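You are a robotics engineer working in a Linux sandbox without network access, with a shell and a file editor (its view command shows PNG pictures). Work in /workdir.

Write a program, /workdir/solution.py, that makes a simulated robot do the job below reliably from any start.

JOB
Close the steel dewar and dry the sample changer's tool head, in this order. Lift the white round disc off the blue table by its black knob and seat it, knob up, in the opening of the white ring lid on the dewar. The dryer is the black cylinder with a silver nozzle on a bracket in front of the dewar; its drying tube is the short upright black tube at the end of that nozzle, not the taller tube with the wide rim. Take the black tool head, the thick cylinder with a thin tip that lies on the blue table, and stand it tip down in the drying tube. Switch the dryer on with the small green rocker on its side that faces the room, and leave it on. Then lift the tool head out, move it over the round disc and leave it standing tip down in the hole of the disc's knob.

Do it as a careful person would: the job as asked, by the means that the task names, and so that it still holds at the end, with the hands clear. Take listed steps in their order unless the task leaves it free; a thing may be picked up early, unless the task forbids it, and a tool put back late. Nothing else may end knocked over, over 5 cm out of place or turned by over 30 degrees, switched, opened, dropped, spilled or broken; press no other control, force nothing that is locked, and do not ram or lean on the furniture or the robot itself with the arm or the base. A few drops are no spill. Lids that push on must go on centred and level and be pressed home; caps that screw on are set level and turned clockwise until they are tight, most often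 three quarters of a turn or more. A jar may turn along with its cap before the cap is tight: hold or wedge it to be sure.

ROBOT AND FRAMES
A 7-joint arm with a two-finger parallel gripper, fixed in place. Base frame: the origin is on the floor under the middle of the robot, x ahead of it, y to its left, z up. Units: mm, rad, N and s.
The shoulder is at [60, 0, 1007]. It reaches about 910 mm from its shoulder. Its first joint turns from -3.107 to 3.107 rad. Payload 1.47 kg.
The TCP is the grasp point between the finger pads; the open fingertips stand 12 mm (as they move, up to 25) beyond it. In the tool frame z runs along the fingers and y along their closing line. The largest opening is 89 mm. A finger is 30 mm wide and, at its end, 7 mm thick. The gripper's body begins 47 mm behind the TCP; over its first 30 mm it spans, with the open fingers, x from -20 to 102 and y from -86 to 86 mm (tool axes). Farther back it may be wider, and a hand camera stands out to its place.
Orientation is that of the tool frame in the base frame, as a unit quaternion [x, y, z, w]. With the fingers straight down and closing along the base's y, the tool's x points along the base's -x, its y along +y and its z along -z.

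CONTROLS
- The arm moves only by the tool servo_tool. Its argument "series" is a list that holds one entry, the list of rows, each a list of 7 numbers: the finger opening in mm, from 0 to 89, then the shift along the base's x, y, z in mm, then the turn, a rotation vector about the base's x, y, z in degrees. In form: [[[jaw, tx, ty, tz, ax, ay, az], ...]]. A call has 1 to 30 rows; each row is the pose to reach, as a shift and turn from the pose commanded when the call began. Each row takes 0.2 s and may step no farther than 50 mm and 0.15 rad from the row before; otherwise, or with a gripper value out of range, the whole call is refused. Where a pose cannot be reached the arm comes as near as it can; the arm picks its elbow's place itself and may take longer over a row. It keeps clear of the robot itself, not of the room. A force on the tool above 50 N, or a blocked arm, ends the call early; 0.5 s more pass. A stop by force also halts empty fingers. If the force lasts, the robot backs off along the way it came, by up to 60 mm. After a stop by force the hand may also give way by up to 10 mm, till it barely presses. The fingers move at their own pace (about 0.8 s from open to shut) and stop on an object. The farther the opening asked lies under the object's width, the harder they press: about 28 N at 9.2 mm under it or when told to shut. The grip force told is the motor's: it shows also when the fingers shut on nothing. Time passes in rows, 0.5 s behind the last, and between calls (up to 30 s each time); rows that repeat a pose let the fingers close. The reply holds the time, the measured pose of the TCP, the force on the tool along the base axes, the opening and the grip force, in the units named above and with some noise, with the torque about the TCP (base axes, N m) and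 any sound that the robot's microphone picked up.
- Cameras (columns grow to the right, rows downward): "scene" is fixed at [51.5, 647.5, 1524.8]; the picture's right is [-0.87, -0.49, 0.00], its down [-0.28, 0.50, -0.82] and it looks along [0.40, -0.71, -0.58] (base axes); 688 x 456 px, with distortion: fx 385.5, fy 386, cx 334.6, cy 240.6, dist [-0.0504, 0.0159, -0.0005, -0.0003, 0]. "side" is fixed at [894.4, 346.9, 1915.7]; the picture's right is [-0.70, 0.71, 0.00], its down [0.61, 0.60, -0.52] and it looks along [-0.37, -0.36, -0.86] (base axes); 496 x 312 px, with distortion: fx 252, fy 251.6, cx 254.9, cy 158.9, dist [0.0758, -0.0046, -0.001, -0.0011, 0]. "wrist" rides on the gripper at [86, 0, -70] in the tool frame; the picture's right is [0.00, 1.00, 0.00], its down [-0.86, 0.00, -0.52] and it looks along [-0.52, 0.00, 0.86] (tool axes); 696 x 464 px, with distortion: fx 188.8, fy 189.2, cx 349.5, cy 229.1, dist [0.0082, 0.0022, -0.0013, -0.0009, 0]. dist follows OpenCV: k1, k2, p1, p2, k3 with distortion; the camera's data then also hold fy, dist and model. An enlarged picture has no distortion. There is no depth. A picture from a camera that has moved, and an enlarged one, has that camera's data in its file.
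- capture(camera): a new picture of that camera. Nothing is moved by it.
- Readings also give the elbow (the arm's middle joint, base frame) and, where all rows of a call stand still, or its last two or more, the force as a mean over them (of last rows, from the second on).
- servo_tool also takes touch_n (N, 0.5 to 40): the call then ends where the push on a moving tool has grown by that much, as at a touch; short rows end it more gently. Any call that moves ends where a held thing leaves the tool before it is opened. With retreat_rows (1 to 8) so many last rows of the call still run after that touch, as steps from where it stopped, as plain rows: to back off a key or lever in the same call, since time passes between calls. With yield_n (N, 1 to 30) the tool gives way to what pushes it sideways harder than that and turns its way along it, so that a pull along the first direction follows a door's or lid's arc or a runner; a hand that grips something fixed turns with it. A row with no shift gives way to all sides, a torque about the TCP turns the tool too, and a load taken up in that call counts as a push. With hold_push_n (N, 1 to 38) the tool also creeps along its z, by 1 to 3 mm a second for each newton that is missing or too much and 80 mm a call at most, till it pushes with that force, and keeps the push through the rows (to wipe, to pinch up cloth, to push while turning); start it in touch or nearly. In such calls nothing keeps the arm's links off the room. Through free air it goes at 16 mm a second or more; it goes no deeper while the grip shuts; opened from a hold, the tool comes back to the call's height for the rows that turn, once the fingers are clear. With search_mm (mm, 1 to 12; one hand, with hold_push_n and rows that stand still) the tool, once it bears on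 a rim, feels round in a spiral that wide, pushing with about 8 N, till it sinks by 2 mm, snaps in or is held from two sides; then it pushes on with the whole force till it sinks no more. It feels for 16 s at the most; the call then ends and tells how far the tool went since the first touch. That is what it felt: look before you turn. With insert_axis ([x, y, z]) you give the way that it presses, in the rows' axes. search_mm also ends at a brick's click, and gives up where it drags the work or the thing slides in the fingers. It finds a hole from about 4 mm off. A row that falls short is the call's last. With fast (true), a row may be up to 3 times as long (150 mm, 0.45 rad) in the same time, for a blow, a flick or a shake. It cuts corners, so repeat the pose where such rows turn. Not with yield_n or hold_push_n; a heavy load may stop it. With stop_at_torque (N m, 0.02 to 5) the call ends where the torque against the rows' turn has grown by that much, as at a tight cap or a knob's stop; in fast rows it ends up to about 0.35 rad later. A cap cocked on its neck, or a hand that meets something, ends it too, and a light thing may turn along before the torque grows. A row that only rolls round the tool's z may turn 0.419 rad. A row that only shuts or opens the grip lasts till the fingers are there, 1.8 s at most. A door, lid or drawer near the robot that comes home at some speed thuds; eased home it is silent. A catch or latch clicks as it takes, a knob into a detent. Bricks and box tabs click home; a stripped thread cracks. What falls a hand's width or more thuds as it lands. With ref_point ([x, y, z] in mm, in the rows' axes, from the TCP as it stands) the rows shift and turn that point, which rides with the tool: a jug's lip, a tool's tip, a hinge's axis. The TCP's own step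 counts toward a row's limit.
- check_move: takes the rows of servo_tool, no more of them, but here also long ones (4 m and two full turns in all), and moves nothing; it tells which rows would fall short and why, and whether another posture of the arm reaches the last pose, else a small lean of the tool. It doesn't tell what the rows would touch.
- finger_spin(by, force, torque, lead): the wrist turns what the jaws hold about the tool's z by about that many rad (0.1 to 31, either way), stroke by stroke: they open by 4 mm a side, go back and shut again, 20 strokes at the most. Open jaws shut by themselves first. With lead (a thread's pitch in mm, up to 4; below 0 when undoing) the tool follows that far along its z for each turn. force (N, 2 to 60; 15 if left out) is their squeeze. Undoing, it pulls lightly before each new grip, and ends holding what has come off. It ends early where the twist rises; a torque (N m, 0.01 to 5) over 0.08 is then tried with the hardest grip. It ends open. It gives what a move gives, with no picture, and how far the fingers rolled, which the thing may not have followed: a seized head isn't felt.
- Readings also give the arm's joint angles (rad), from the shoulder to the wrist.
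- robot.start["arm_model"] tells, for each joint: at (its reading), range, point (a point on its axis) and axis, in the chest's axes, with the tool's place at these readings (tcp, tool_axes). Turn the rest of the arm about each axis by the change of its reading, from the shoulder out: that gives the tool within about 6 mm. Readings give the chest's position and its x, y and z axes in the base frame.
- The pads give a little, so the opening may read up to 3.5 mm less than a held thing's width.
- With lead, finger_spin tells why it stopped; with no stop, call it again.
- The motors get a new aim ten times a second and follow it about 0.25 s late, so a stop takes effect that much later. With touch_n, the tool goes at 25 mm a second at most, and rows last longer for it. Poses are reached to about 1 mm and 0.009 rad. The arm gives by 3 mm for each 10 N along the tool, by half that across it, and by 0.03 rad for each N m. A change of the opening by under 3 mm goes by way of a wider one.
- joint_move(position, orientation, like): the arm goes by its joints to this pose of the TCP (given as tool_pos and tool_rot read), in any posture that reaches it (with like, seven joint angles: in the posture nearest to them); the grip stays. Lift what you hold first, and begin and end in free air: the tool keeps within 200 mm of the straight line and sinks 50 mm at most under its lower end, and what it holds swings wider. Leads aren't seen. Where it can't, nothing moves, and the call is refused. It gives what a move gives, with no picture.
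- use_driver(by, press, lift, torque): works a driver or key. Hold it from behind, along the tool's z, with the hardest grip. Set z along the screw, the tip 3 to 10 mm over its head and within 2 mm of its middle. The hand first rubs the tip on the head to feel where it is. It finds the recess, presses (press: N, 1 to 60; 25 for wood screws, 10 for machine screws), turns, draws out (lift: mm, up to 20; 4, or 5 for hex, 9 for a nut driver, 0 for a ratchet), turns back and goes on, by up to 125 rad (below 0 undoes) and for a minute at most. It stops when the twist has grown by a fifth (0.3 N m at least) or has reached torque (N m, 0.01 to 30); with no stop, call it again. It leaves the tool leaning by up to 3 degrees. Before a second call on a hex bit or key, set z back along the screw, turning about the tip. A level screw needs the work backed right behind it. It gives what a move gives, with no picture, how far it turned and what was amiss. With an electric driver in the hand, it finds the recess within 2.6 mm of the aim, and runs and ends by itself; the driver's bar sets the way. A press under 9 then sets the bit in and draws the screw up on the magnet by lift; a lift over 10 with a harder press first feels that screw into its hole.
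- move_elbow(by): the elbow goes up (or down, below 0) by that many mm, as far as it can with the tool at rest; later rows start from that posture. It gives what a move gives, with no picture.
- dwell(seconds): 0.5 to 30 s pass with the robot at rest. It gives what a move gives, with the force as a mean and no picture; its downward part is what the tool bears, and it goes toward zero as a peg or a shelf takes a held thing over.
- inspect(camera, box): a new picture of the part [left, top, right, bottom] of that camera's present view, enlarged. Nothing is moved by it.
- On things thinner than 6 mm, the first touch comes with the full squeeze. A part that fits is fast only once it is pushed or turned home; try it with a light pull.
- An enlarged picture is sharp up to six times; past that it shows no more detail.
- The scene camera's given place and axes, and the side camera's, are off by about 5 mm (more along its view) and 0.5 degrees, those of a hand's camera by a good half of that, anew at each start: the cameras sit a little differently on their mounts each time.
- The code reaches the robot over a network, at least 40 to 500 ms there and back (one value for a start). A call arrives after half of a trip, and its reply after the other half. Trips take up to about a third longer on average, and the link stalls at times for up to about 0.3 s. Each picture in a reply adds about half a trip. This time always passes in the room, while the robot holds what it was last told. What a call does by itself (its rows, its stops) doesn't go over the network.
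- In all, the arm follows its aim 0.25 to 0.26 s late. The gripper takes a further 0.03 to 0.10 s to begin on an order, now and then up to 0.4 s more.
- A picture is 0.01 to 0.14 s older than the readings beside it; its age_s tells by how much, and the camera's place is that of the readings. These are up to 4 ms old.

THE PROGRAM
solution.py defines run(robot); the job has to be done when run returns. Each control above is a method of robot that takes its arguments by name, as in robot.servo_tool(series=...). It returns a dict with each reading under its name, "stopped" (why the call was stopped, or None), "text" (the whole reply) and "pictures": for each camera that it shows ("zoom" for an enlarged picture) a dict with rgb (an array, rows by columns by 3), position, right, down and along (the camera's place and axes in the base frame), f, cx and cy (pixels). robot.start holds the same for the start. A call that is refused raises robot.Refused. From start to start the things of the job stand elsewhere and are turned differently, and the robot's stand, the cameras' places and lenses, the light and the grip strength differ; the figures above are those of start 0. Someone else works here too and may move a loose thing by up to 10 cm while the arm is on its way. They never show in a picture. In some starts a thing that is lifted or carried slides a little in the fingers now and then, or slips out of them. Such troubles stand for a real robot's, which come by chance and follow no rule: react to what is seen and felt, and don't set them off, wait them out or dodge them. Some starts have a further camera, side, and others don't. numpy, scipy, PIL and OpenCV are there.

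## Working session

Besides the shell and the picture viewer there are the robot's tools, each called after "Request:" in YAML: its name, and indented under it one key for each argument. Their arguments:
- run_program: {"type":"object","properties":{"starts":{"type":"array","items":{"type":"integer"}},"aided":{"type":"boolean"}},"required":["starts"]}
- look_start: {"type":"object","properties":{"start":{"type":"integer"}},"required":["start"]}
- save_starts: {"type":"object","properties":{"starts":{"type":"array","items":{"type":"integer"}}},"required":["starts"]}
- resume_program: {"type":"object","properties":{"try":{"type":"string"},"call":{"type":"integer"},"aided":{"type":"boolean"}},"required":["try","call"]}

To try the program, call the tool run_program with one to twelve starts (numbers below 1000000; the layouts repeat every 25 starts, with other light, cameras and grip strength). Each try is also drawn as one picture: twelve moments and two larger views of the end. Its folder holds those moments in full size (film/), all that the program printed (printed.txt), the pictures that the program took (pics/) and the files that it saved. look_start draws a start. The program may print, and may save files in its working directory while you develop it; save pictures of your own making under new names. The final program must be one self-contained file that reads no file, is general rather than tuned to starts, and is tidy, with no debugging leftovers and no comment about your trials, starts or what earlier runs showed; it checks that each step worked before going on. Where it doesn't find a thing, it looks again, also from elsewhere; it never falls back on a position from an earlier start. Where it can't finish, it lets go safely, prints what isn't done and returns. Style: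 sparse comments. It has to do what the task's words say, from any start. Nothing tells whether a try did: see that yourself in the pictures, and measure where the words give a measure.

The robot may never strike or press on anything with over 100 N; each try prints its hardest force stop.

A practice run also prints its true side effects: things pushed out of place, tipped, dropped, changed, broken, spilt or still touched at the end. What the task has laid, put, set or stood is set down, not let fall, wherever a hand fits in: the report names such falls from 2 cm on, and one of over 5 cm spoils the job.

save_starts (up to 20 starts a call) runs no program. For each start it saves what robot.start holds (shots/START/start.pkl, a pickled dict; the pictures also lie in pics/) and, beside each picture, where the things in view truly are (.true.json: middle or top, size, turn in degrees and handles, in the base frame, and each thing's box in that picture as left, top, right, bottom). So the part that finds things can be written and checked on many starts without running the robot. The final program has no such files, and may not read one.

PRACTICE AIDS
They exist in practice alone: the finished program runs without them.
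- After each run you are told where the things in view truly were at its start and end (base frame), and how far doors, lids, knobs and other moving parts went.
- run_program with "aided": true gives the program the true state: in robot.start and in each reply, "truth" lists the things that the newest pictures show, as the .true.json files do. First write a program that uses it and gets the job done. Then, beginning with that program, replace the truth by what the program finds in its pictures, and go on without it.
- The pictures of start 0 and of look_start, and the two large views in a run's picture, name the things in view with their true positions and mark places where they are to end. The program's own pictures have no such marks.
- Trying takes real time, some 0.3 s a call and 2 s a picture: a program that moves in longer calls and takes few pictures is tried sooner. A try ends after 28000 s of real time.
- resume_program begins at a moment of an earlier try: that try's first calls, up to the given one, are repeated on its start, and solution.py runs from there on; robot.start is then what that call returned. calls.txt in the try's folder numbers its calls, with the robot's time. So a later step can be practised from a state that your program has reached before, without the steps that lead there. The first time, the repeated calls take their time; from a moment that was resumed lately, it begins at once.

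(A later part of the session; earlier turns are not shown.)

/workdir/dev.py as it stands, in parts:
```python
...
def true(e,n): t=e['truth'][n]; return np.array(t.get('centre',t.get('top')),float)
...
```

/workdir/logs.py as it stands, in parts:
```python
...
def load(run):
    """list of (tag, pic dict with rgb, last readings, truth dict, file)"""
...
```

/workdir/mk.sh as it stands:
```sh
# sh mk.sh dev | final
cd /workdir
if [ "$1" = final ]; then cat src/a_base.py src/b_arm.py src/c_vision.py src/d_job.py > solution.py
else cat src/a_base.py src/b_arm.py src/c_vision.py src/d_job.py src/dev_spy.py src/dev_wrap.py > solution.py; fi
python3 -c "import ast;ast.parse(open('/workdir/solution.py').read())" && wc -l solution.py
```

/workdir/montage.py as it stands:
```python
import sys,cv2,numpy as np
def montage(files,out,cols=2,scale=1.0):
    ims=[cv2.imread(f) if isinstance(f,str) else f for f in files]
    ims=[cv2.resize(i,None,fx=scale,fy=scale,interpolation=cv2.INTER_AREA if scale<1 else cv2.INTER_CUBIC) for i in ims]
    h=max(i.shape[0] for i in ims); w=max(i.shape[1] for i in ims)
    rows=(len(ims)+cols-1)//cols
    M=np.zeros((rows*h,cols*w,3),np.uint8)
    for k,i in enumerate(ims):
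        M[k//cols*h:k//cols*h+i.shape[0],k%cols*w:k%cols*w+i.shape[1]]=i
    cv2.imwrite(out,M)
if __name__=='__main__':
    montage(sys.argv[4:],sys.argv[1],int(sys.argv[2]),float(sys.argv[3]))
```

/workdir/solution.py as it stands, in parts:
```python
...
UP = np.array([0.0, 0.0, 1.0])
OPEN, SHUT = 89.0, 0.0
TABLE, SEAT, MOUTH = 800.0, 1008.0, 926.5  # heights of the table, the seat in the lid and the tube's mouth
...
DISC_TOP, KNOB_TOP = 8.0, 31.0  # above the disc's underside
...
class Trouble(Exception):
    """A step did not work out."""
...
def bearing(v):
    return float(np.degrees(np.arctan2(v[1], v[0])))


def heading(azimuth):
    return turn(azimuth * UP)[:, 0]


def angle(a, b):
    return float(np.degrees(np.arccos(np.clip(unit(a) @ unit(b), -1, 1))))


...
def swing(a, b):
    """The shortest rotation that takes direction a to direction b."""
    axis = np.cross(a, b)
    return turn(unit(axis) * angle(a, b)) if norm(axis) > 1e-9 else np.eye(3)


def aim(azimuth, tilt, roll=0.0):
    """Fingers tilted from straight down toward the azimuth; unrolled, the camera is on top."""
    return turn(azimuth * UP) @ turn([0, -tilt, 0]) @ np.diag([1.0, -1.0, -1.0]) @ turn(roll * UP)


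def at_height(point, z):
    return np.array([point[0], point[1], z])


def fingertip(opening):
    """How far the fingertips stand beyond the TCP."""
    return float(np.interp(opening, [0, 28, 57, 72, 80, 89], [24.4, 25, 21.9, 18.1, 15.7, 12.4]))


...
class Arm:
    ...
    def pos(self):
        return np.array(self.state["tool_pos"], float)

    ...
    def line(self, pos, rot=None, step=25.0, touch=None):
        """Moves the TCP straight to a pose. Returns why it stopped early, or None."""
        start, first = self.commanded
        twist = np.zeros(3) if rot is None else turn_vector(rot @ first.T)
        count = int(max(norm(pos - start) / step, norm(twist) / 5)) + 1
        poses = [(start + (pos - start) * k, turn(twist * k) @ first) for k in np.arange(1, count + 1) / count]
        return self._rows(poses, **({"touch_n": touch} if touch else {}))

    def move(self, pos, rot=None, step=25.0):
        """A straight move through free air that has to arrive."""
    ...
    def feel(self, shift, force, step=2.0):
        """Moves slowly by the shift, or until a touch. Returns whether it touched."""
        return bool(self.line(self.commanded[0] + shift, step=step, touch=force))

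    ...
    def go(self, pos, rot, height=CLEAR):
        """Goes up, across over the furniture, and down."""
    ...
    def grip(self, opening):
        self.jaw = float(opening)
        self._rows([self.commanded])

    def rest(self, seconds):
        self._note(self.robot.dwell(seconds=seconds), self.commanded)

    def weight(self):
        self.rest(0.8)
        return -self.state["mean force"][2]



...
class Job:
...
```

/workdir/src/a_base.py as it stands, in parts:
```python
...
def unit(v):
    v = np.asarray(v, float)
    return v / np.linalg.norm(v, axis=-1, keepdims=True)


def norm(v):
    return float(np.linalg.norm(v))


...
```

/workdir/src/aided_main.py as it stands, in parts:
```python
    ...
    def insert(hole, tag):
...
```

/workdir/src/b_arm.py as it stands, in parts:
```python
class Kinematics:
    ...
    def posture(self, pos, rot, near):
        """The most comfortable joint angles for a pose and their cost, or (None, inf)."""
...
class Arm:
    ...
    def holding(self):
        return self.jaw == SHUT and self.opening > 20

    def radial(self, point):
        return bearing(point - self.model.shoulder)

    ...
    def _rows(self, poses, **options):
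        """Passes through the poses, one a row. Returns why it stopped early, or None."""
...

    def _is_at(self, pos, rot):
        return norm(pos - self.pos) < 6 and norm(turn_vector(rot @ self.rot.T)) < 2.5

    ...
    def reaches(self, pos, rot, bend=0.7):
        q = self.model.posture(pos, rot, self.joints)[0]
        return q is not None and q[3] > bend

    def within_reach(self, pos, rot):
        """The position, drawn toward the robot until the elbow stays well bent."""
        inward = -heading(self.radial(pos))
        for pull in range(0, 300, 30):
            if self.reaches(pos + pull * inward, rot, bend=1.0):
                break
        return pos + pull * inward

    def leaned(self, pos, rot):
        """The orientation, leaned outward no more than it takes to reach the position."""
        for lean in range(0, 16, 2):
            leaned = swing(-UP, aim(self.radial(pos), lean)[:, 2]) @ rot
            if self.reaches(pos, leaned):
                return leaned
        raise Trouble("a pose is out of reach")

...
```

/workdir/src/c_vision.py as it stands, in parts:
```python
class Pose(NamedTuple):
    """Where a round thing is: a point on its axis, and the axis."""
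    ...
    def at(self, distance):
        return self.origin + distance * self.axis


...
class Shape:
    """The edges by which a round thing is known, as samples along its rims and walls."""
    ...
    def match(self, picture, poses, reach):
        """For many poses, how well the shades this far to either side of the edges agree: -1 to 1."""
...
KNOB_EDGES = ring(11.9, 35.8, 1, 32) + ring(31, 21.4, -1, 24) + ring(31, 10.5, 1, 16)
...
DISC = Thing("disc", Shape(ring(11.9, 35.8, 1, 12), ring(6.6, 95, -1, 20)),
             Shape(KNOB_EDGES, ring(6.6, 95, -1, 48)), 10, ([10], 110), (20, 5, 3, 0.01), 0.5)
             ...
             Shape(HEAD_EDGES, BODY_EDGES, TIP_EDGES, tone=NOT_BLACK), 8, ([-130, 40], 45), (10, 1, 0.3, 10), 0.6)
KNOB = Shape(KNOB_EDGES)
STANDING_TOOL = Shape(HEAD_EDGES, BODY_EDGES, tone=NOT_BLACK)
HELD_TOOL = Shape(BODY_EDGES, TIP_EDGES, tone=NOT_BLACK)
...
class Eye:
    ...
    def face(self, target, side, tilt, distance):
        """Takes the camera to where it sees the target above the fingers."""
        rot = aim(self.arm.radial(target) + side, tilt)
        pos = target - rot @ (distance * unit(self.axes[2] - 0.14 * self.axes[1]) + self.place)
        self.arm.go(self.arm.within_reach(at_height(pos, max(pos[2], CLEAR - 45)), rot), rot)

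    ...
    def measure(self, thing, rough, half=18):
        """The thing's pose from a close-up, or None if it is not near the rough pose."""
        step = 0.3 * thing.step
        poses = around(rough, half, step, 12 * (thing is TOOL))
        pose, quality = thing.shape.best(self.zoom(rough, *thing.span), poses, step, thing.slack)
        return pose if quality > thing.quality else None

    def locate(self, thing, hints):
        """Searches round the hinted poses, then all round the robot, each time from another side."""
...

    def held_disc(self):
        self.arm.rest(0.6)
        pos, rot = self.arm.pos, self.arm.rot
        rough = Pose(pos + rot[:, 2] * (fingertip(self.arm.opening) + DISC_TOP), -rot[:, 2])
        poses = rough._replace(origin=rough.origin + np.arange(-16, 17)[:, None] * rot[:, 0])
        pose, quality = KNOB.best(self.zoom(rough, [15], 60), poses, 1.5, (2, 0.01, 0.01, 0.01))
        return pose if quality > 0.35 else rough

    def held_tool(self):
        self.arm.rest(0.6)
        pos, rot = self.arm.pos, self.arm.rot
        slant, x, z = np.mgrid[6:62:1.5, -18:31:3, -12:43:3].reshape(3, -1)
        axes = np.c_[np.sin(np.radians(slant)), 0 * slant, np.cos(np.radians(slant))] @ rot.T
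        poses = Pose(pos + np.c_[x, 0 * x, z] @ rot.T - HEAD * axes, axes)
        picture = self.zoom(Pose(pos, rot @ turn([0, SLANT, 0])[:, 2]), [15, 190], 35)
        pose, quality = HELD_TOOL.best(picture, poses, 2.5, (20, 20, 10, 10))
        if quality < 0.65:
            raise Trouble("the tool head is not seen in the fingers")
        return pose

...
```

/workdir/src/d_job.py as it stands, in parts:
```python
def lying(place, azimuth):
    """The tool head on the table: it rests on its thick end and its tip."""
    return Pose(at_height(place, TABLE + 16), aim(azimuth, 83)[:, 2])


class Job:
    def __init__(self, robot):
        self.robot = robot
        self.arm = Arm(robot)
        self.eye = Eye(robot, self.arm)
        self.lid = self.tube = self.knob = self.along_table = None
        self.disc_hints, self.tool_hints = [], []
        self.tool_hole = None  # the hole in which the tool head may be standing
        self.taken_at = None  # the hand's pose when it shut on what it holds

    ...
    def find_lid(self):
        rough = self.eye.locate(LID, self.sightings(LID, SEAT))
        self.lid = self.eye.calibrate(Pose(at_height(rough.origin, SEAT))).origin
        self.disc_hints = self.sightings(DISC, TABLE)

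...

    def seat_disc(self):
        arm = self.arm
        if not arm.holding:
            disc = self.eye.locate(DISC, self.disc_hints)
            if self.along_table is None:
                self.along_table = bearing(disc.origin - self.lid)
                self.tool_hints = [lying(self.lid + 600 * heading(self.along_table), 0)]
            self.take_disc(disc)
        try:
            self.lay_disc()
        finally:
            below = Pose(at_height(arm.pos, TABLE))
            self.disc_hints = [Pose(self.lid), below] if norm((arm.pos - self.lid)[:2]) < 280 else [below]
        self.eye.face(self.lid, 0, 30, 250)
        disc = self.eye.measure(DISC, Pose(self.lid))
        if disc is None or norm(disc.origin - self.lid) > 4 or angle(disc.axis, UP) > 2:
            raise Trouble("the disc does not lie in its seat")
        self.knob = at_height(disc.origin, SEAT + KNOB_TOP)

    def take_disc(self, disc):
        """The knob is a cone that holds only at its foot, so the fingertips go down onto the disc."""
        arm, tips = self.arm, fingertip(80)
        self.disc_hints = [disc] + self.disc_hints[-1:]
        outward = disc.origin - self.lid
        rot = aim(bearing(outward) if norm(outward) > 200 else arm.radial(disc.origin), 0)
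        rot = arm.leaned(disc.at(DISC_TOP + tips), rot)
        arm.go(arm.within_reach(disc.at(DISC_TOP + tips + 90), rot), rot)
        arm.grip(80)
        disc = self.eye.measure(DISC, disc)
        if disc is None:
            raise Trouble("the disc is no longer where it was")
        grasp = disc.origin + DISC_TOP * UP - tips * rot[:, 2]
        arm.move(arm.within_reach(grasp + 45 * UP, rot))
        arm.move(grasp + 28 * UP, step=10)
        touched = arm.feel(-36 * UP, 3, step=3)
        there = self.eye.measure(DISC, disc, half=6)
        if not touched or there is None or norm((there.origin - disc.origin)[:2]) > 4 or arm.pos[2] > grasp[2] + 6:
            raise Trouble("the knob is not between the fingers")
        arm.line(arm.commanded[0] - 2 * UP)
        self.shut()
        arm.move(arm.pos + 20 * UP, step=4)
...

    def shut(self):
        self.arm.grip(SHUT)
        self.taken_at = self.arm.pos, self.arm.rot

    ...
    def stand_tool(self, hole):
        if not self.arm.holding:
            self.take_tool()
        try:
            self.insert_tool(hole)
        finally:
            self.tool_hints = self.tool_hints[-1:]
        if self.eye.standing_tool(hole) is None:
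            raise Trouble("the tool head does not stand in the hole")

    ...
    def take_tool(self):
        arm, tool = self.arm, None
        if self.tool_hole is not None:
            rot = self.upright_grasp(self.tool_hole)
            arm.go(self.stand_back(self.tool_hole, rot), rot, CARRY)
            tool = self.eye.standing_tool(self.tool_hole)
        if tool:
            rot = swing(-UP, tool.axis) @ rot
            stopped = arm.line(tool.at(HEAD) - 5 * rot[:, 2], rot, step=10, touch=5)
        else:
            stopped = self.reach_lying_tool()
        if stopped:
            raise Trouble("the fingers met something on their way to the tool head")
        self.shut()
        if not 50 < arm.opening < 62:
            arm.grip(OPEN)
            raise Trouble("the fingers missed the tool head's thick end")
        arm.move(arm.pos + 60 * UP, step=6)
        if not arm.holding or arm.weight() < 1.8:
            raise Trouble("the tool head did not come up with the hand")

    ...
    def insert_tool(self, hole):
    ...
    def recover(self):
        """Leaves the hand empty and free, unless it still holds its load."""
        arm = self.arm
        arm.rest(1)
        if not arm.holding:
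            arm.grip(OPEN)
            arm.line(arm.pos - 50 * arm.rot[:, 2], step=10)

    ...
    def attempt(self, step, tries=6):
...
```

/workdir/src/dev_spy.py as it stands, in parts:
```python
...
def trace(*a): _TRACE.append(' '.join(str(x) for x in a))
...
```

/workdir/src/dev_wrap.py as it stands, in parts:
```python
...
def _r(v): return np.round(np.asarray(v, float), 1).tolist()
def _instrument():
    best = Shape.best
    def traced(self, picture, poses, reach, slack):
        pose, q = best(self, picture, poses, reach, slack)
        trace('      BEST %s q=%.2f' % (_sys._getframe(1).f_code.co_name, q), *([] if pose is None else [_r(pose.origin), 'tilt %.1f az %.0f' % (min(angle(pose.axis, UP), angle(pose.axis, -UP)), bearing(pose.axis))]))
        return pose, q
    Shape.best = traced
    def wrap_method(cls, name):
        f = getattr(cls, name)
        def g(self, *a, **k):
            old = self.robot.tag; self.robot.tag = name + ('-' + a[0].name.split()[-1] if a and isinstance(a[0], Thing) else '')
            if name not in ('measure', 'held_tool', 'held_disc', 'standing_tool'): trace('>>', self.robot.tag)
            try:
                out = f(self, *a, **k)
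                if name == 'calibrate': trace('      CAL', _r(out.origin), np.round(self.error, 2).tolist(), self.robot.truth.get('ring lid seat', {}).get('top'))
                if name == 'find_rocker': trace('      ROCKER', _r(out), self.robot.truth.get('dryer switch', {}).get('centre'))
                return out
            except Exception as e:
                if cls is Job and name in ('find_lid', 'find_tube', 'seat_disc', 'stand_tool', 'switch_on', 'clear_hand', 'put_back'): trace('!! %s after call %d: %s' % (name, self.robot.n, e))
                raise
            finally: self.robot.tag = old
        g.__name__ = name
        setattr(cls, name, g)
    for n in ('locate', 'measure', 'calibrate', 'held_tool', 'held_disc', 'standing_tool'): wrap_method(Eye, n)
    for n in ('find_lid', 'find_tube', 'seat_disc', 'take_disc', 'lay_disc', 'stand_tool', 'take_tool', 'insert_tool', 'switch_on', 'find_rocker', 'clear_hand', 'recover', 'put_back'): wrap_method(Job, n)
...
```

```bash
cd /workdir && cat > src/exp4.py <<'EOF'

def _run(robot):
    job = Job(robot); arm = job.arm; T = robot.truth
    def truth():
        robot.capture(camera='wrist'); t = T['round disc']
        return np.array(t['centre'], float), t['tilt']
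    c = np.array(T['round disc']['centre'], float); lid = np.array(T['ring lid seat']['top'], float)
    rot = aim(bearing(c - lid), 0)
    arm.go(at_height(c, 900), rot)
    for h, jaw in ((3, 0), (6, 0), (9, 0), (12, 0), (15, 0), (18, 0), (9, 60), (15, 51)):
        c, tilt = truth()
        width = np.interp(h, [4, 23], [71.6, 42.8])
        arm.grip(80)
        arm.move(at_height(c, 808 + h + fingertip(width) + 10), rot, step=10)
        arm.move(at_height(c, 808 + h + fingertip(width)), rot, step=3)
        arm.grip(jaw); arm.rest(0.6)
        o0, z0, f0 = arm.opening, arm.pos[2], arm.state['mean force']
        s = arm.line(arm.pos + 14 * UP, step=2)
        w = arm.weight(); c1, t1 = truth(); o1 = arm.opening
        arm.rest(4); c2, t2 = truth()
        print('h', h, 'jaw', jaw, 'opening', o0, 'tips', round(z0 - fingertip(o0) - 808, 1), 'F', f0, '| lifted', round(c1[2] - 815), t1, o1, 'w', w, (s or '')[:50], '| later', round(c2[2] - 815), t2, arm.opening)
        arm.feel(-16 * UP, 2); arm.grip(80); arm.move(at_height(arm.pos, 880))
EOF
sh mk.sh dev && cat src/exp4.py >> solution.py
```

```text
899 solution.py
```

Request:
run_program:
  starts: [6]
  aided: true

```text
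start 6: the program ran to its end; ended at 158 s after 114 calls; force stops 0; side effects: disc was dragged, not carried; picture: runs/022_start6/film.png
truly, at the start (base frame, mm): round disc middle [284.0, 627.0, 815.0], turned -123.0 degrees; ring lid seat top [563.0, 326.0, 1008.0], turned -45.0 degrees; tool head middle [91.0, 760.0, 825.0], turned -45.0 degrees; drying tube top [664.0, -119.0, 882.0], turned -45.0 degrees; disc port top [284.0, 627.0, 786.0], turned -123.0 degrees; ring lid middle [563.0, 326.0, 1005.0], turned -45.0 degrees
truly, at the end (base frame, mm): round disc middle [308.0, 657.0, 815.0], turned -123.0 degrees; ring lid seat top [563.0, 326.0, 1008.0], turned -45.0 degrees; tool head middle [91.0, 760.0, 825.0], turned -45.0 degrees; drying tube top [664.0, -119.0, 882.0], turned -45.0 degrees; disc port top [308.0, 657.0, 786.0], turned -123.0 degrees; x-ray lamp middle [398.0, 752.0, 885.0], turned -45.0 degrees; right shutter lamp middle [442.0, 688.0, 885.0], turned -45.0 degrees; left shutter lamp middle [371.0, 834.0, 885.0], turned -45.0 degrees; lamp lead middle [493.0, 724.0, 809.0]; lamp lead middle [437.0, 818.0, 809.0]; spot lamp lead middle [523.0, 607.0, 883.0]; yellow cable tag middle [445.0, 448.0, 825.0], turned to 0.0 degrees (shut -70.0, open 70.0); cream cable tag middle [439.0, 435.0, 834.0], turned to -0.0 degrees (shut -70.0, open 70.0); small spot lamp middle [575.0, 624.0, 943.0], turned -45.0 degrees; left mirror knob middle [443.0, 886.0, 1039.0], turned to 0.0 degrees (shut -150.0, open 150.0); right mirror knob middle [600.0, 737.0, 1033.0], turned to 40.0 degrees (shut -150.0, open 150.0)
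truly, parts that move: right mirror knob turns from -150 (shut) to 150 (open) degrees: 40 at the start, 40 to 40 on the way, 40 at the end; left mirror knob turns from -150 (shut) to 150 (open) degrees: 0 at the start, 0 to 0 on the way, 0 at the end; yellow cable tag turns from -70 (shut) to 70 (open) degrees: 0 at the start, 0 to 0 on the way, 0 at the end; cream cable tag turns from -70 (shut) to 70 (open) degrees: -0 at the start, -0 to -0 on the way, -0 at the end
h 3 jaw 0 opening 60.7 tips 9.0 F [-0.63, -2.27, 11.15] | lifted 0 0 0.0 w -14.23  | later 0 0 0.0
h 6 jaw 0 opening 57.0 tips 11.4 F [-0.48, -1.67, 10.6] | lifted 0 0 0.0 w -9.89  | later 0 0 0.0
h 9 jaw 0 opening 47.4 tips 17.8 F [-0.91, -3.56, 13.43] | lifted 0 0 0.1 w -5.54  | later 0 0 0.1
h 12 jaw 0 opening 44.3 tips 19.9 F [-0.52, -2.16, 12.02] | lifted 0 0 0.0 w -0.33  | later 0 0 0.0
h 15 jaw 0 opening 0.0 tips 23.6 F [-0.06, -0.13, 0.04] | lifted 0 0 0.0 w -0.02  | later 0 0 0.0
h 18 jaw 0 opening 0.0 tips 23.0 F [-1.79, -3.05, 9.07] | lifted 0 0 0.0 w -0.03 stopped in row 6: the held thing left the tool; th | later 0 0 0.0
h 9 jaw 60 opening 60.7 tips 9.0 F [0.16, 0.66, 1.97] | lifted 0 0 60.0 w -0.42 stopped in row 3: the held thing left the tool; th | later 0 0 60.0
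h 15 jaw 51 opening 51.6 tips 15.2 F [-0.27, -0.25, 0.38] | lifted 0 0 51.2 w 0.03  | later 0 0 51.2
```

```bash
cd /workdir && cat > /tmp/r.py <<'EOF'
import pickle,json,glob,sys
sys.path.insert(0,'/workdir')
exec(open('dev.py').read())
S=pickle.load(open('shots/0/start.pkl','rb')); K=Kinematics(S)
print(np.array(S['arm_model']['range']).T)
for z in (827,850,1035,1060,1078):
  for az in (0,90):
    row=[]
    for r in range(600,780,15):
        q,c=K.posture(np.array([60+r,0,z],float),aim(az,0),np.array(S['joint angles']))
        row.append('%d:%s'%(r,'-' if q is None else '%.2f'%q[3]))
    print(z,az,*row)
out=[]
for s in range(25):
    T={}
    for f in glob.glob('shots/%d/pics/*.true.json'%s)+glob.glob('shots/%d/*.true.json'%s):
        d=json.load(open(f)); T.update({t['name']:t for t in (d if isinstance(d,list) else d['things'])})
    lid=np.array(T['ring lid seat']['top']);d=np.array(T['round disc']['centre']);sh=np.array([60,0,0]);o=unit(at_height(d-lid,0))
    out.append('%d: lid %.0f v %.0f disc %.0f +100 %.0f top %.0f'%(s,norm((lid-sh)[:2]),norm((d-lid)[:2]),norm((d-sh)[:2]),norm((d+100*o-sh)[:2]),norm((lid+360*o-sh)[:2])))
print('\n'.join(' | '.join(out[k:k+3]) for k in range(0,25,3)))
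EOF
python3 /tmp/r.py
```

```text
[[-3.05 -2.02 -3.05 -0.05 -3.05 -1.66 -3.05]
 [ 3.05  2.06  3.05  3.16  3.05  3.11  3.05]]
827 0 600:1.64 615:1.56 630:1.47 645:1.38 660:1.28 675:1.16 690:1.02 705:0.85 720:0.54 735:- 750:- 765:-
827 90 600:1.64 615:1.56 630:1.47 645:1.38 660:1.28 675:1.16 690:1.02 705:0.85 720:0.54 735:- 750:- 765:-
850 0 600:1.62 615:1.54 630:1.45 645:1.36 660:1.25 675:1.13 690:0.99 705:0.81 720:0.44 735:- 750:- 765:-
850 90 600:1.62 615:1.54 630:1.45 645:1.36 660:1.25 675:1.13 690:0.99 705:0.81 720:0.44 735:- 750:- 765:-
1035 0 600:1.25 615:1.14 630:1.02 645:0.86 660:0.61 675:- 690:- 705:- 720:- 735:- 750:- 765:-
1035 90 600:1.25 615:1.14 630:1.02 645:0.86 660:0.61 675:- 690:- 705:- 720:- 735:- 750:- 765:-
1060 0 600:1.15 615:1.03 630:0.88 645:0.67 660:- 675:- 690:- 705:- 720:- 735:- 750:- 765:-
1060 90 600:1.15 615:1.03 630:0.88 645:0.67 660:- 675:- 690:- 705:- 720:- 735:- 750:- 765:-
1078 0 600:1.07 615:0.94 630:0.75 645:- 660:- 675:- 690:- 705:- 720:- 735:- 750:- 765:-
1078 90 600:1.07 615:0.94 630:0.75 645:- 660:- 675:- 690:- 705:- 720:- 735:- 750:- 765:-
0: lid 656 v 421 disc 652 +100 690 top 636 | 1: lid 641 v 320 disc 650 +100 684 top 662 | 2: lid 551 v 328 disc 563 +100 603 top 574
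3: lid 542 v 312 disc 600 +100 650 top 623 | 4: lid 592 v 404 disc 672 +100 726 top 652 | 5: lid 592 v 311 disc 662 +100 712 top 685
6: lid 599 v 410 disc 666 +100 718 top 644 | 7: lid 593 v 440 disc 618 +100 665 top 590 | 8: lid 526 v 368 disc 421 +100 444 top 420
9: lid 551 v 365 disc 589 +100 637 top 587 | 10: lid 641 v 352 disc 646 +100 681 top 648 | 11: lid 593 v 405 disc 633 +100 681 top 616
12: lid 656 v 371 disc 636 +100 666 top 633 | 13: lid 609 v 389 disc 571 +100 603 top 565 | 14: lid 551 v 390 disc 589 +100 637 top 576
15: lid 503 v 378 disc 539 +100 590 top 531 | 16: lid 592 v 389 disc 681 +100 736 top 667 | 17: lid 593 v 319 disc 600 +100 636 top 613
18: lid 592 v 409 disc 657 +100 709 top 636 | 19: lid 456 v 388 disc 409 +100 453 top 400 | 20: lid 613 v 313 disc 625 +100 661 top 641
21: lid 609 v 378 disc 604 +100 641 top 598 | 22: lid 551 v 400 disc 615 +100 668 top 597 | 23: lid 641 v 420 disc 673 +100 717 top 652
24: lid 593 v 407 disc 602 +100 644 top 586
```

```bash
cd /workdir && cp -r src src_v1 && python3 - <<'EOF'
import re
def sub(f,a,b):
    s=open(f).read(); assert s.count(a)==1,(f,a,s.count(a)); open(f,'w').write(s.replace(a,b))
B,C,D='src/b_arm.py','src/c_vision.py','src/d_job.py'
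sub(B,"self.opening > 20","self.opening > 4")
sub(B,"for lean in range(0, 16, 2):","for lean in range(20):")
sub(B,'''    def _is_at(self''','''    def settle(self):
        """Presses lightly and feels round until what it holds sinks into place."""
        self._rows([self.commanded] * 3, hold_push_n=8, search_mm=4)
        self.commanded = self.pos, self.rot

    def _is_at(self''')
s=open(C).read()
s=s[:s.index("    def held_disc(self):")]+s[s.index("    def held_tool(self):"):]
s=s.replace("KNOB = Shape(KNOB_EDGES)\n","")
open(C,'w').write(s)
s=open(D).read()
a,b=s.index("    def seat_disc(self):"),s.index("    def shut(self):")
s=s[:a]+'''    def seat_disc(self):
        if not self.arm.holding:
            self.take_disc(self.eye.locate(DISC, self.disc_hints))
        self.lay_disc()
        self.eye.face(self.lid, 0, 30, 250)
        disc = self.eye.measure(DISC, Pose(self.lid))
        if disc is None or norm(disc.origin - self.lid) > 3 or disc.origin[2] > SEAT + 1.7 or angle(disc.axis, UP) > 1.2:
            raise Trouble("the disc does not lie in its seat")
        self.knob = at_height(disc.origin, SEAT + KNOB_TOP)

    def disc_grasp(self, disc):
        """Fingertips on the disc, with the camera turned away from the dewar if the arm can reach so."""
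        arm, outward, tips = self.arm, disc.origin - self.lid, fingertip(80)
        pos, rot = disc.at(DISC_TOP + tips), aim(bearing(outward), 0)
        if norm(outward) < 240 or not arm.reaches(pos, rot):
            rot = aim(arm.radial(pos), 0)
        rot = arm.leaned(pos, swing(UP, disc.axis) @ rot)
        return disc.at(DISC_TOP) - tips * rot[:, 2], rot

    def take_disc(self, disc):
        """The knob is a cone that holds only at its foot, so the fingertips go down onto the disc."""
        arm = self.arm
        self.disc_hints.insert(0, Pose(disc.origin))
        if self.along_table is None:
            self.along_table = bearing(disc.origin - self.lid)
            self.tool_hints = [lying(self.lid + 600 * heading(self.along_table), 0)]
        grasp, rot = self.disc_grasp(disc)
        arm.go(arm.within_reach(grasp + 90 * UP, rot), rot)
        arm.grip(80)
        disc = self.eye.measure(DISC, disc)
        if disc is None:
            raise Trouble("the disc is no longer where it was")
        grasp, rot = self.disc_grasp(disc)
        arm.move(arm.within_reach(grasp + 45 * UP, rot), rot)
        arm.move(grasp + 28 * UP, step=10)
        touched = arm.feel(-36 * UP, 3, step=3)
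        there = self.eye.measure(DISC, disc, half=6)
        if not touched or there is None or norm((there.origin - disc.origin)[:2]) > 4 or arm.pos[2] > grasp[2] + 6:
            raise Trouble("the knob is not between the fingers")
        arm.line(arm.commanded[0] - 2 * UP)
        self.shut()
        arm.move(arm.pos + 20 * UP, step=4)
        if not 68.5 < arm.opening < 76 or arm.weight() < 1.2:
            self.let_go(25)
            raise Trouble("the knob slid out of the fingers")
        hanging = Pose(arm.pos + (fingertip(arm.opening) + DISC_TOP) * rot[:, 2], -rot[:, 2])
        disc = self.eye.measure(DISC, hanging, half=3) or hanging
        level = swing(disc.axis, UP) @ arm.rot
        self.disc_hold = (disc.origin - arm.pos) @ arm.rot, level

    def lay_disc(self):
        """Raises the disc clear of the dewar's flange, carries it low over the lid and sets it in."""
        arm, (offset, level) = self.arm, self.disc_hold
        if arm.pos[2] < SEAT:
            outward = at_height(arm.pos - self.lid, 0)
            beside = self.lid + 360 * unit(outward) + 70 * UP
            if norm(outward) < 350:
                arm.move(at_height(beside, arm.pos[2]), step=15)
            arm.move(beside, arm.leaned(beside, level))
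        self.disc_hints.insert(0, Pose(self.lid))
        arm.move(self.lid + 56 * UP, arm.leaned(self.lid + 56 * UP, level), step=35)
        rot = arm.leaned(self.lid - level @ offset, level)
        seated = self.lid - rot @ offset + self.nudge
        arm.move(seated + 14 * UP, rot, step=5)
        arm.feel(-22 * UP, 4)
        if arm.pos[2] > seated[2] + 14:
            arm.move(arm.pos + 15 * UP, step=5)
            raise Trouble("the disc met something above its seat")
        self.high = arm.pos[2] - seated[2]
        if self.search and arm.pos[2] > seated[2] + 2:
            arm.settle()
        self.high2 = arm.pos - seated + self.nudge
        arm.grip(82)
        arm.move(arm.within_reach(arm.pos + 40 * UP, rot), step=10)
        arm.grip(OPEN)

    def let_go(self, depth):
        """Lowers what is still held until it is borne, and opens."""
        if self.arm.holding:
            self.arm.feel(-depth * UP, 3, step=3)
        self.arm.grip(OPEN)

'''+s[b:]
s=s.replace("self.lid = self.tube = self.knob = self.along_table = None","self.lid = self.tube = self.knob = self.along_table = None\n        self.nudge, self.search = np.zeros(3), False\n        self.disc_hold = None  # the disc's place in the hand, and the hand's orientation that levels it")
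open(D,'w').write(s)
sub(D,'''        if not arm.holding or arm.weight() < 1.8:
            raise''','''        if not 50 < arm.opening < 62 or arm.weight() < 1.8:
            self.let_go(65)
            raise''')
sub(D,'''        try:
            self.insert_tool(hole)
        finally:
            self.tool_hints = self.tool_hints[-1:]
''','''        self.insert_tool(hole)
''')
s=open('src/dev_wrap.py').read().replace("'held_tool', 'held_disc', 'standing_tool'): wrap_method","'held_tool', 'standing_tool'): wrap_method"); open('src/dev_wrap.py','w').write(s)
EOF
cat > src/exp5.py <<'EOF'

def _run(robot):
    job = Job(robot); arm = job.arm; T = robot.truth
    job.find_lid()
    job.attempt(job.seat_disc)
    print('first', '%.1f' % job.high, T['round disc']['centre'], T['ring lid seat']['top'])
    k = 0
    for d in (2, 3.5):
        for az in (0, 100, 230):
            for search in (False, True):
                job.nudge, job.search = d * heading(az), search
                t0 = arm.state['t']
                try: job.seat_disc(); r = 'ok'
                except Trouble as e: r = str(e); job.recover()
                print(d, az, search, 'high %.1f' % job.high, _r(job.high2), r, T['round disc']['centre'], T['round disc']['tilt'], '%.0fs' % (arm.state['t'] - t0))
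EOF
sh mk.sh dev && cat src/exp5.py >> solution.py
```

```text
906 solution.py
```

Request:
run_program:
  starts: [12,19]
  aided: true

```text
start 12: the program ran to its end; ended at 458 s after 264 calls; force stops 0; side effects: disc is still touched; picture: runs/023_start12/film.png
truly, at the start (base frame, mm): round disc middle [677.0, 153.0, 815.0], turned -31.0 degrees; ring lid seat top [679.0, -218.0, 1008.0], turned -90.0 degrees; tool head middle [652.0, 422.0, 825.0], turned -90.0 degrees; drying tube top [435.0, -604.0, 882.0], turned -90.0 degrees; disc port top [677.0, 153.0, 786.0], turned -31.0 degrees
truly, at the end (base frame, mm): round disc middle [677.0, -217.0, 1023.0], turned -27.0 degrees; ring lid seat top [678.0, -217.0, 1008.0], turned -89.0 degrees; tool head middle [652.0, 422.0, 825.0], turned -90.0 degrees; drying tube top [435.0, -604.0, 882.0], turned -90.0 degrees; disc port top [677.0, -217.0, 994.0], turned -27.0 degrees; ring lid middle [678.0, -217.0, 1005.0], turned -89.0 degrees; blue sample puck middle [715.0, -284.0, 862.0], turned -90.0 degrees; cream cable tag middle [668.0, -54.0, 834.0], turned to -0.0 degrees (shut -70.0, open 70.0); yellow cable tag middle [681.0, -48.0, 825.0], turned to 0.0 degrees (shut -70.0, open 70.0); small spot lamp middle [898.0, -16.0, 943.0], turned -90.0 degrees; spot lamp lead middle [849.0, 9.0, 883.0]; goniometer turntable middle [1047.0, -124.0, 994.0], turned to 0.0 degrees (shut -16.0, open 16.0); right shutter lamp middle [849.0, 123.0, 885.0], turned -90.0 degrees; right mirror knob middle [995.0, 46.0, 1033.0], turned to 40.0 degrees (shut -150.0, open 150.0)
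truly, parts that move: cream cable tag turns from -70 (shut) to 70 (open) degrees: -0 at the start, -0 to -0 on the way, -0 at the end; yellow cable tag turns from -70 (shut) to 70 (open) degrees: 0 at the start, 0 to 0 on the way, 0 at the end; dryer switch turns from 12 (shut) to -12 (open) degrees: 12 at the start, 12 to 12 on the way, 12 at the end; right mirror knob turns from -150 (shut) to 150 (open) degrees: 40 at the start, 40 to 40 on the way, 40 at the end; left mirror knob turns from -150 (shut) to 150 (open) degrees: 0 at the start, 0 to 0 on the way, 0 at the end; goniometer turntable turns from -16 (shut) to 16 (open) degrees: 0 at the start, 0 to 0 on the way, 0 at the end
first 0.8 [676.0, -218.0, 1023.0] [677.0, -218.0, 1008.0]
2 0 False high 5.4 [2.3, -0.5, 5.4] the disc does not lie in its seat [680.0, -218.0, 1028.0] 3 43s
2 0 True high 4.4 [4.1, 0.2, 0.6] the disc does not lie in its seat [682.0, -217.0, 1023.0] 0 54s
2 100 False high 7.5 [0.2, 1.5, 7.5] the disc does not lie in its seat [673.0, -214.0, 1030.0] 4 42s
2 100 True high 7.8 [2.8, 0.5, -0.1] ok [681.0, -217.0, 1023.0] 0 42s
2 230 False high 7.9 [-0.6, -0.8, 7.9] ok [681.0, -217.0, 1023.0] 0 39s
2 230 True high 7.9 [-0.2, 0.1, 0.6] ok [677.0, -218.0, 1023.0] 0 45s
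3.5 0 False high 7.9 [-0.2, 0.1, 0.6] the knob is not between the fingers [677.0, -218.0, 1023.0] 0 18s
3.5 0 True high 6.7 [-1.3, 0.9, 0.5] ok [677.0, -216.0, 1023.0] 0 51s
3.5 100 False high 6.7 [-1.3, 0.9, 0.5] the arm fell short of a pose [677.0, -216.0, 1023.0] 0 26s
3.5 100 True high 6.7 [-1.3, 0.9, 0.5] the arm fell short of a pose [677.0, -216.0, 1023.0] 0 8s
3.5 230 False high 6.7 [-1.3, 0.9, 0.5] the arm fell short of a pose [677.0, -216.0, 1023.0] 0 7s
3.5 230 True high 6.7 [-1.3, 0.9, 0.5] the arm fell short of a pose [677.0, -217.0, 1023.0] 0 8s

start 19: the program ran to its end; ended at 508 s after 340 calls; force stops 0; side effects: none; picture: runs/023_start19/film.png
truly, at the start (base frame, mm): round disc middle [451.0, 119.0, 815.0], turned 174.0 degrees; ring lid seat top [429.0, -268.0, 1008.0], turned -90.0 degrees; tool head middle [402.0, 372.0, 825.0], turned -90.0 degrees; drying tube top [185.0, -654.0, 882.0], turned -90.0 degrees; dryer switch middle [147.0, -498.0, 863.0], turned to 12.0 degrees (shut 12.0, open -12.0); disc port top [451.0, 119.0, 786.0], turned 174.0 degrees; ring lid middle [429.0, -268.0, 1005.0], turned -90.0 degrees; green sample puck middle [495.0, -228.0, 862.0], turned -90.0 degrees; blue sample puck middle [465.0, -334.0, 862.0], turned -90.0 degrees; yellow cable tag middle [431.0, -98.0, 825.0], turned to 0.0 degrees (shut -70.0, open 70.0); small spot lamp middle [648.0, -66.0, 943.0], turned -90.0 degrees
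truly, at the end (base frame, mm): round disc middle [427.0, -268.0, 1023.0], turned -178.0 degrees; ring lid seat top [428.0, -267.0, 1008.0], turned -89.0 degrees; tool head middle [402.0, 372.0, 825.0], turned -90.0 degrees; drying tube top [185.0, -654.0, 882.0], turned -90.0 degrees; disc port top [427.0, -268.0, 994.0], turned -178.0 degrees; ring lid middle [428.0, -267.0, 1005.0], turned -89.0 degrees; blue sample puck middle [465.0, -334.0, 862.0], turned -90.0 degrees; yellow cable tag middle [431.0, -98.0, 825.0], turned to 0.0 degrees (shut -70.0, open 70.0); small spot lamp middle [648.0, -66.0, 943.0], turned -90.0 degrees; spot lamp lead middle [599.0, -41.0, 883.0]; right shutter lamp middle [599.0, 74.0, 885.0], turned -90.0 degrees; right mirror knob middle [745.0, -4.0, 1033.0], turned to 40.0 degrees (shut -150.0, open 150.0)
truly, parts that move: dryer switch turns from 12 (shut) to -12 (open) degrees: 12 at the start, 12 to 12 on the way, 12 at the end; yellow cable tag turns from -70 (shut) to 70 (open) degrees: 0 at the start, 0 to 0 on the way, 0 at the end; right mirror knob turns from -150 (shut) to 150 (open) degrees: 40 at the start, 40 to 40 on the way, 40 at the end; left mirror knob turns from -150 (shut) to 150 (open) degrees: 0 at the start, 0 to 0 on the way, 0 at the end; cream cable tag turns from -70 (shut) to 70 (open) degrees: -0 at the start, -0 to -0 on the way, -0 at the end; goniometer turntable turns from -16 (shut) to 16 (open) degrees: 0 at the start, 0 to 0 on the way, 0 at the end
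seat disc: the knob is not between the fingers
first 4.1 [429.0, -269.0, 1023.0] [429.0, -268.0, 1008.0]
2 0 False high 4.2 [1.2, -0.2, 4.2] ok [429.0, -268.0, 1023.0] 0 31s
2 0 True high 4.5 [1.4, -2.4, 0.0] ok [430.0, -271.0, 1023.0] 0 50s
2 100 False high 4.5 [1.4, -2.4, 0.0] the arm fell short of a pose [430.0, -270.0, 1023.0] 0 24s
2 100 True high 8.5 [-0.3, -0.0, 0.4] ok [428.0, -268.0, 1023.0] 0 38s
2 230 False high 4.6 [-0.7, -0.7, 4.6] ok [428.0, -268.0, 1023.0] 0 30s
2 230 True high 4.6 [-0.7, -0.7, 4.6] a move was stopped: stopped in row 1: the held thing left the tool; the commanded pose is now the measured one [428.0, -267.0, 1023.0] 0 27s
3.5 0 False high 6.2 [2.8, -0.3, 6.2] the disc does not lie in its seat [431.0, -268.0, 1028.0] 2 36s
3.5 0 True high 7.0 [-0.2, -1.5, 0.6] ok [429.0, -270.0, 1023.0] 0 37s
3.5 100 False high 7.6 [-1.1, 2.9, 7.6] ok [429.0, -270.0, 1023.0] 0 33s
3.5 100 True high 8.3 [-1.1, 2.0, 0.9] ok [428.0, -266.0, 1023.0] 0 40s
3.5 230 False high 7.1 [-1.6, -1.8, 7.1] ok [427.0, -267.0, 1023.0] 0 32s
3.5 230 True high 6.9 [-1.6, 0.3, 0.4] ok [427.0, -268.0, 1023.0] 0 37s
```

```bash
cd /workdir && grep -n '!!' runs/023_start*/trace.txt | cut -c1-140; python3 - <<'EOF'
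import re
def show(run,a,b):
    on=False
    for l in open('runs/'+run+'/trace.txt'):
        m=re.match(r'#(\d+)',l)
        if m: on=a<=int(m.group(1))<=b
        if on: print(l.rstrip().replace('stopped in row','STOP').replace('the force on the tool changed by as much as was asked; the commanded po','touch').replace(', ',' ').split('| tool head')[0][:175])
import sys
L=[l for l in open('runs/023_start12/trace.txt') if '!!' in l]
n=int(re.search(r'call (\d+)',[l for l in L if 'between' in l][0]).group(1)); show('023_start12',n-8,n+4)
n=int(re.search(r'call (\d+)',[l for l in L if 'short' in l][0]).group(1)); show('023_start12',n-11,n+6)
EOF
```

```text
runs/023_start12/trace.txt:86:!! seat_disc after call 62: the disc does not lie in its seat
runs/023_start12/trace.txt:125:!! seat_disc after call 90: the disc does not lie in its seat
runs/023_start12/trace.txt:163:!! seat_disc after call 117: the disc does not lie in its seat
runs/023_start12/trace.txt:285:!! seat_disc after call 204: the knob is not between the fingers
runs/023_start12/trace.txt:346:!! seat_disc after call 248: the arm fell short of a pose
runs/023_start12/trace.txt:355:!! seat_disc after call 253: the arm fell short of a pose
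runs/023_start12/trace.txt:364:!! seat_disc after call 258: the arm fell short of a pose
runs/023_start12/trace.txt:373:!! seat_disc after call 263: the arm fell short of a pose
runs/023_start19/trace.txt:35:!! seat_disc after call 23: the knob is not between the fingers
runs/023_start19/trace.txt:165:!! seat_disc after call 118: the arm fell short of a pose
runs/023_start19/trace.txt:262:!! seat_disc after call 187: a move was stopped: stopped in row 1: the held thing left the tool; the commande
runs/023_start19/trace.txt:300:!! seat_disc after call 214: the disc does not lie in its seat
#196 capture locate-disc | round disc [677.0 -218.0 1023.0] t0 y-28.0 
#197 inspect measure-disc | round disc [677.0 -218.0 1023.0] t0 y-28.0 
      BEST measure q=0.96 [677.7 -217.7 1007.8] tilt 0.6 az -1
>> take_disc
#198 joint t=346 p=[592.8 -187.8 1122.3] F=[0.5 -0.4 1.2] o=88.8 q=[-0.29 0.35 -0.07 1.14 0.02 1.64 -0.01]
#199 servo t=347 p=[592.9 -187.7 1121.7] F=[0.4 0.6 -0.3] o=79.9 q=[-0.29 0.36 -0.07 1.14 0.02 1.64 -0.01]
#200 inspect measure-disc | round disc [677.0 -218.0 1023.0] t0 y-28.0 
      BEST measure q=1.00 [678.1 -217.8 1007.3] tilt 0.1 az 22
#201 servo t=350 p=[621.5 -198.6 1077.1] F=[0.0 -0.2 0.1] o=79.9 q=[-0.3 0.46 -0.07 1.12 0.03 1.57 -0.02]
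#202 servo t=353 p=[676.5 -217.0 1059.1] F=[-0.7 0.6 0.1] o=79.9 q=[-0.27 0.94 -0.34 0.36 0.29 1.84 -0.06]
#203 servo t=354 p=[676.2 -218.0 1058.4] F=[-0.7 -0.1 -0.2] o=79.9 q=[-0.27 0.95 -0.34 0.36 0.28 1.85 -0.06]  ['out of reach approached as far as the arm can: row 1 (row 1: th
#204 inspect measure-disc | round disc [677.0 -218.0 1023.0] t0 y-28.0 
      BEST measure q=0.77 [678.3 -217.8 1008.2] tilt 0.4 az -33
!! seat_disc after call 204: the knob is not between the fingers
>> recover
#205 dwell t=356 p=[676.1 -218.0 1058.4] F=[-0.9 -0.5 0.0] o=79.9 q=[-0.27 0.95 -0.34 0.36 0.28 1.85 -0.06]
#206 servo t=357 p=[676.1 -218.0 1058.4] F=[0.3 -0.6 0.0] o=88.9 q=[-0.27 0.95 -0.34 0.36 0.28 1.85 -0.06]
#207 servo t=358 p=[675.2 -217.8 1060.7] F=[1.3 -0.6 -0.4] o=88.9 q=[-0.27 0.94 -0.34 0.36 0.28 1.85 -0.06]  ['out of reach approached as far as the arm can: row 1 (row 1: the
>> seat_disc
>> locate-disc
#208 servo t=361 p=[560.9 -177.1 1160.2] F=[-0.1 0.0 0.5] o=88.9 q=[-0.07 0.28 -0.36 1.15 0.1 1.73 -0.06]
#237 joint t=415 p=[592.3 -186.4 1121.8] F=[0.0 -0.7 -0.5] o=88.7 q=[-0.3 0.37 -0.06 1.11 0.02 1.66 -0.01]
#238 servo t=416 p=[592.3 -186.3 1121.9] F=[0.1 -0.7 1.0] o=80.1 q=[-0.3 0.37 -0.06 1.11 0.02 1.66 -0.01]
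#239 inspect measure-disc | round disc [677.0 -216.0 1023.0] t0 y-27.0 
      BEST measure q=1.00 [677.6 -216.4 1007.4] tilt 0.2 az 9
#240 servo t=420 p=[621.8 -197.0 1075.3] F=[0.6 0.5 0.3] o=80.1 q=[-0.3 0.46 -0.06 1.11 0.02 1.57 -0.01]
#241 servo t=423 p=[676.3 -215.9 1059.4] F=[-0.2 -0.8 -0.1] o=80.1 q=[-0.45 0.97 0.63 0.35 -0.54 1.87 0.1]
#242 servo t=426 p=[677.4 -216.8 1031.6] F=[0.0 -0.6 1.1] o=80.1 q=[-0.39 0.77 0.13 0.74 -0.09 1.64 0.03] STOP 13: touch
#243 inspect measure-disc | round disc [677.0 -216.0 1023.0] t0 y-27.0 
      BEST measure q=0.71 [677.5 -216.7 1008.3] tilt 0.6 az -26
#244 servo t=427 p=[677.8 -216.6 1031.5] F=[0.0 0.0 2.8] o=80.1 q=[-0.39 0.77 0.13 0.74 -0.09 1.63 0.03]
#245 servo t=428 p=[677.6 -216.5 1034.5] F=[1.1 -1.0 7.0] o=70.8 q=[-0.39 0.77 0.13 0.74 -0.09 1.63 0.03]
#246 servo t=431 p=[676.4 -215.9 1060.9] F=[0.3 -1.2 11.0] o=42.2 q=[-0.37 0.88 0.12 0.46 -0.09 1.79 0.02]
#247 joint t=432 p=[676.3 -215.9 1060.9] F=[1.9 -0.8 8.9] o=42.2 q=[-0.37 0.88 0.12 0.47 -0.09 1.79 0.02]
#248 servo t=433 p=[676.3 -215.9 1060.9] F=[-1.4 -0.6 16.5] o=42.2 q=[-0.36 0.91 0.12 0.41 -0.1 1.82 0.02]
!! seat_disc after call 248: the arm fell short of a pose
>> recover
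#249 dwell t=435 p=[676.3 -215.9 1060.9] F=[-1.9 -1.0 16.8] o=42.2 q=[-0.36 0.91 0.12 0.41 -0.1 1.82 0.02]
>> seat_disc
>> lay_disc
#250 servo t=437 p=[679.6 -217.8 1061.1] F=[-2.6 1.9 13.0] o=42.2 q=[-0.4 0.74 0.15 0.71 -0.1 1.64 0.04]
#251 servo t=439 p=[678.2 -217.3 1061.0] F=[7.5 -5.6 29.8] o=42.2 q=[-0.39 0.78 0.14 0.64 -0.1 1.69 0.04]
#252 joint t=440 p=[676.0 -215.5 1061.2] F=[5.8 -4.3 15.8] o=42.2 q=[-0.34 0.75 0.01 0.69 -0.01 1.66 0.01]
#253 servo t=441 p=[675.6 -215.4 1061.2] F=[12.4 -9.6 28.2] o=42.2 q=[-0.34 0.73 0.01 0.74 -0.01 1.63 0.01]
!! seat_disc after call 253: the arm fell short of a pose
>> recover
#254 dwell t=443 p=[675.6 -215.3 1061.2] F=[11.9 -9.7 29.2] o=42.2 q=[-0.34 0.72 0.01 0.74 -0.01 1.63 0.01]
>> seat_disc
>> lay_disc
```

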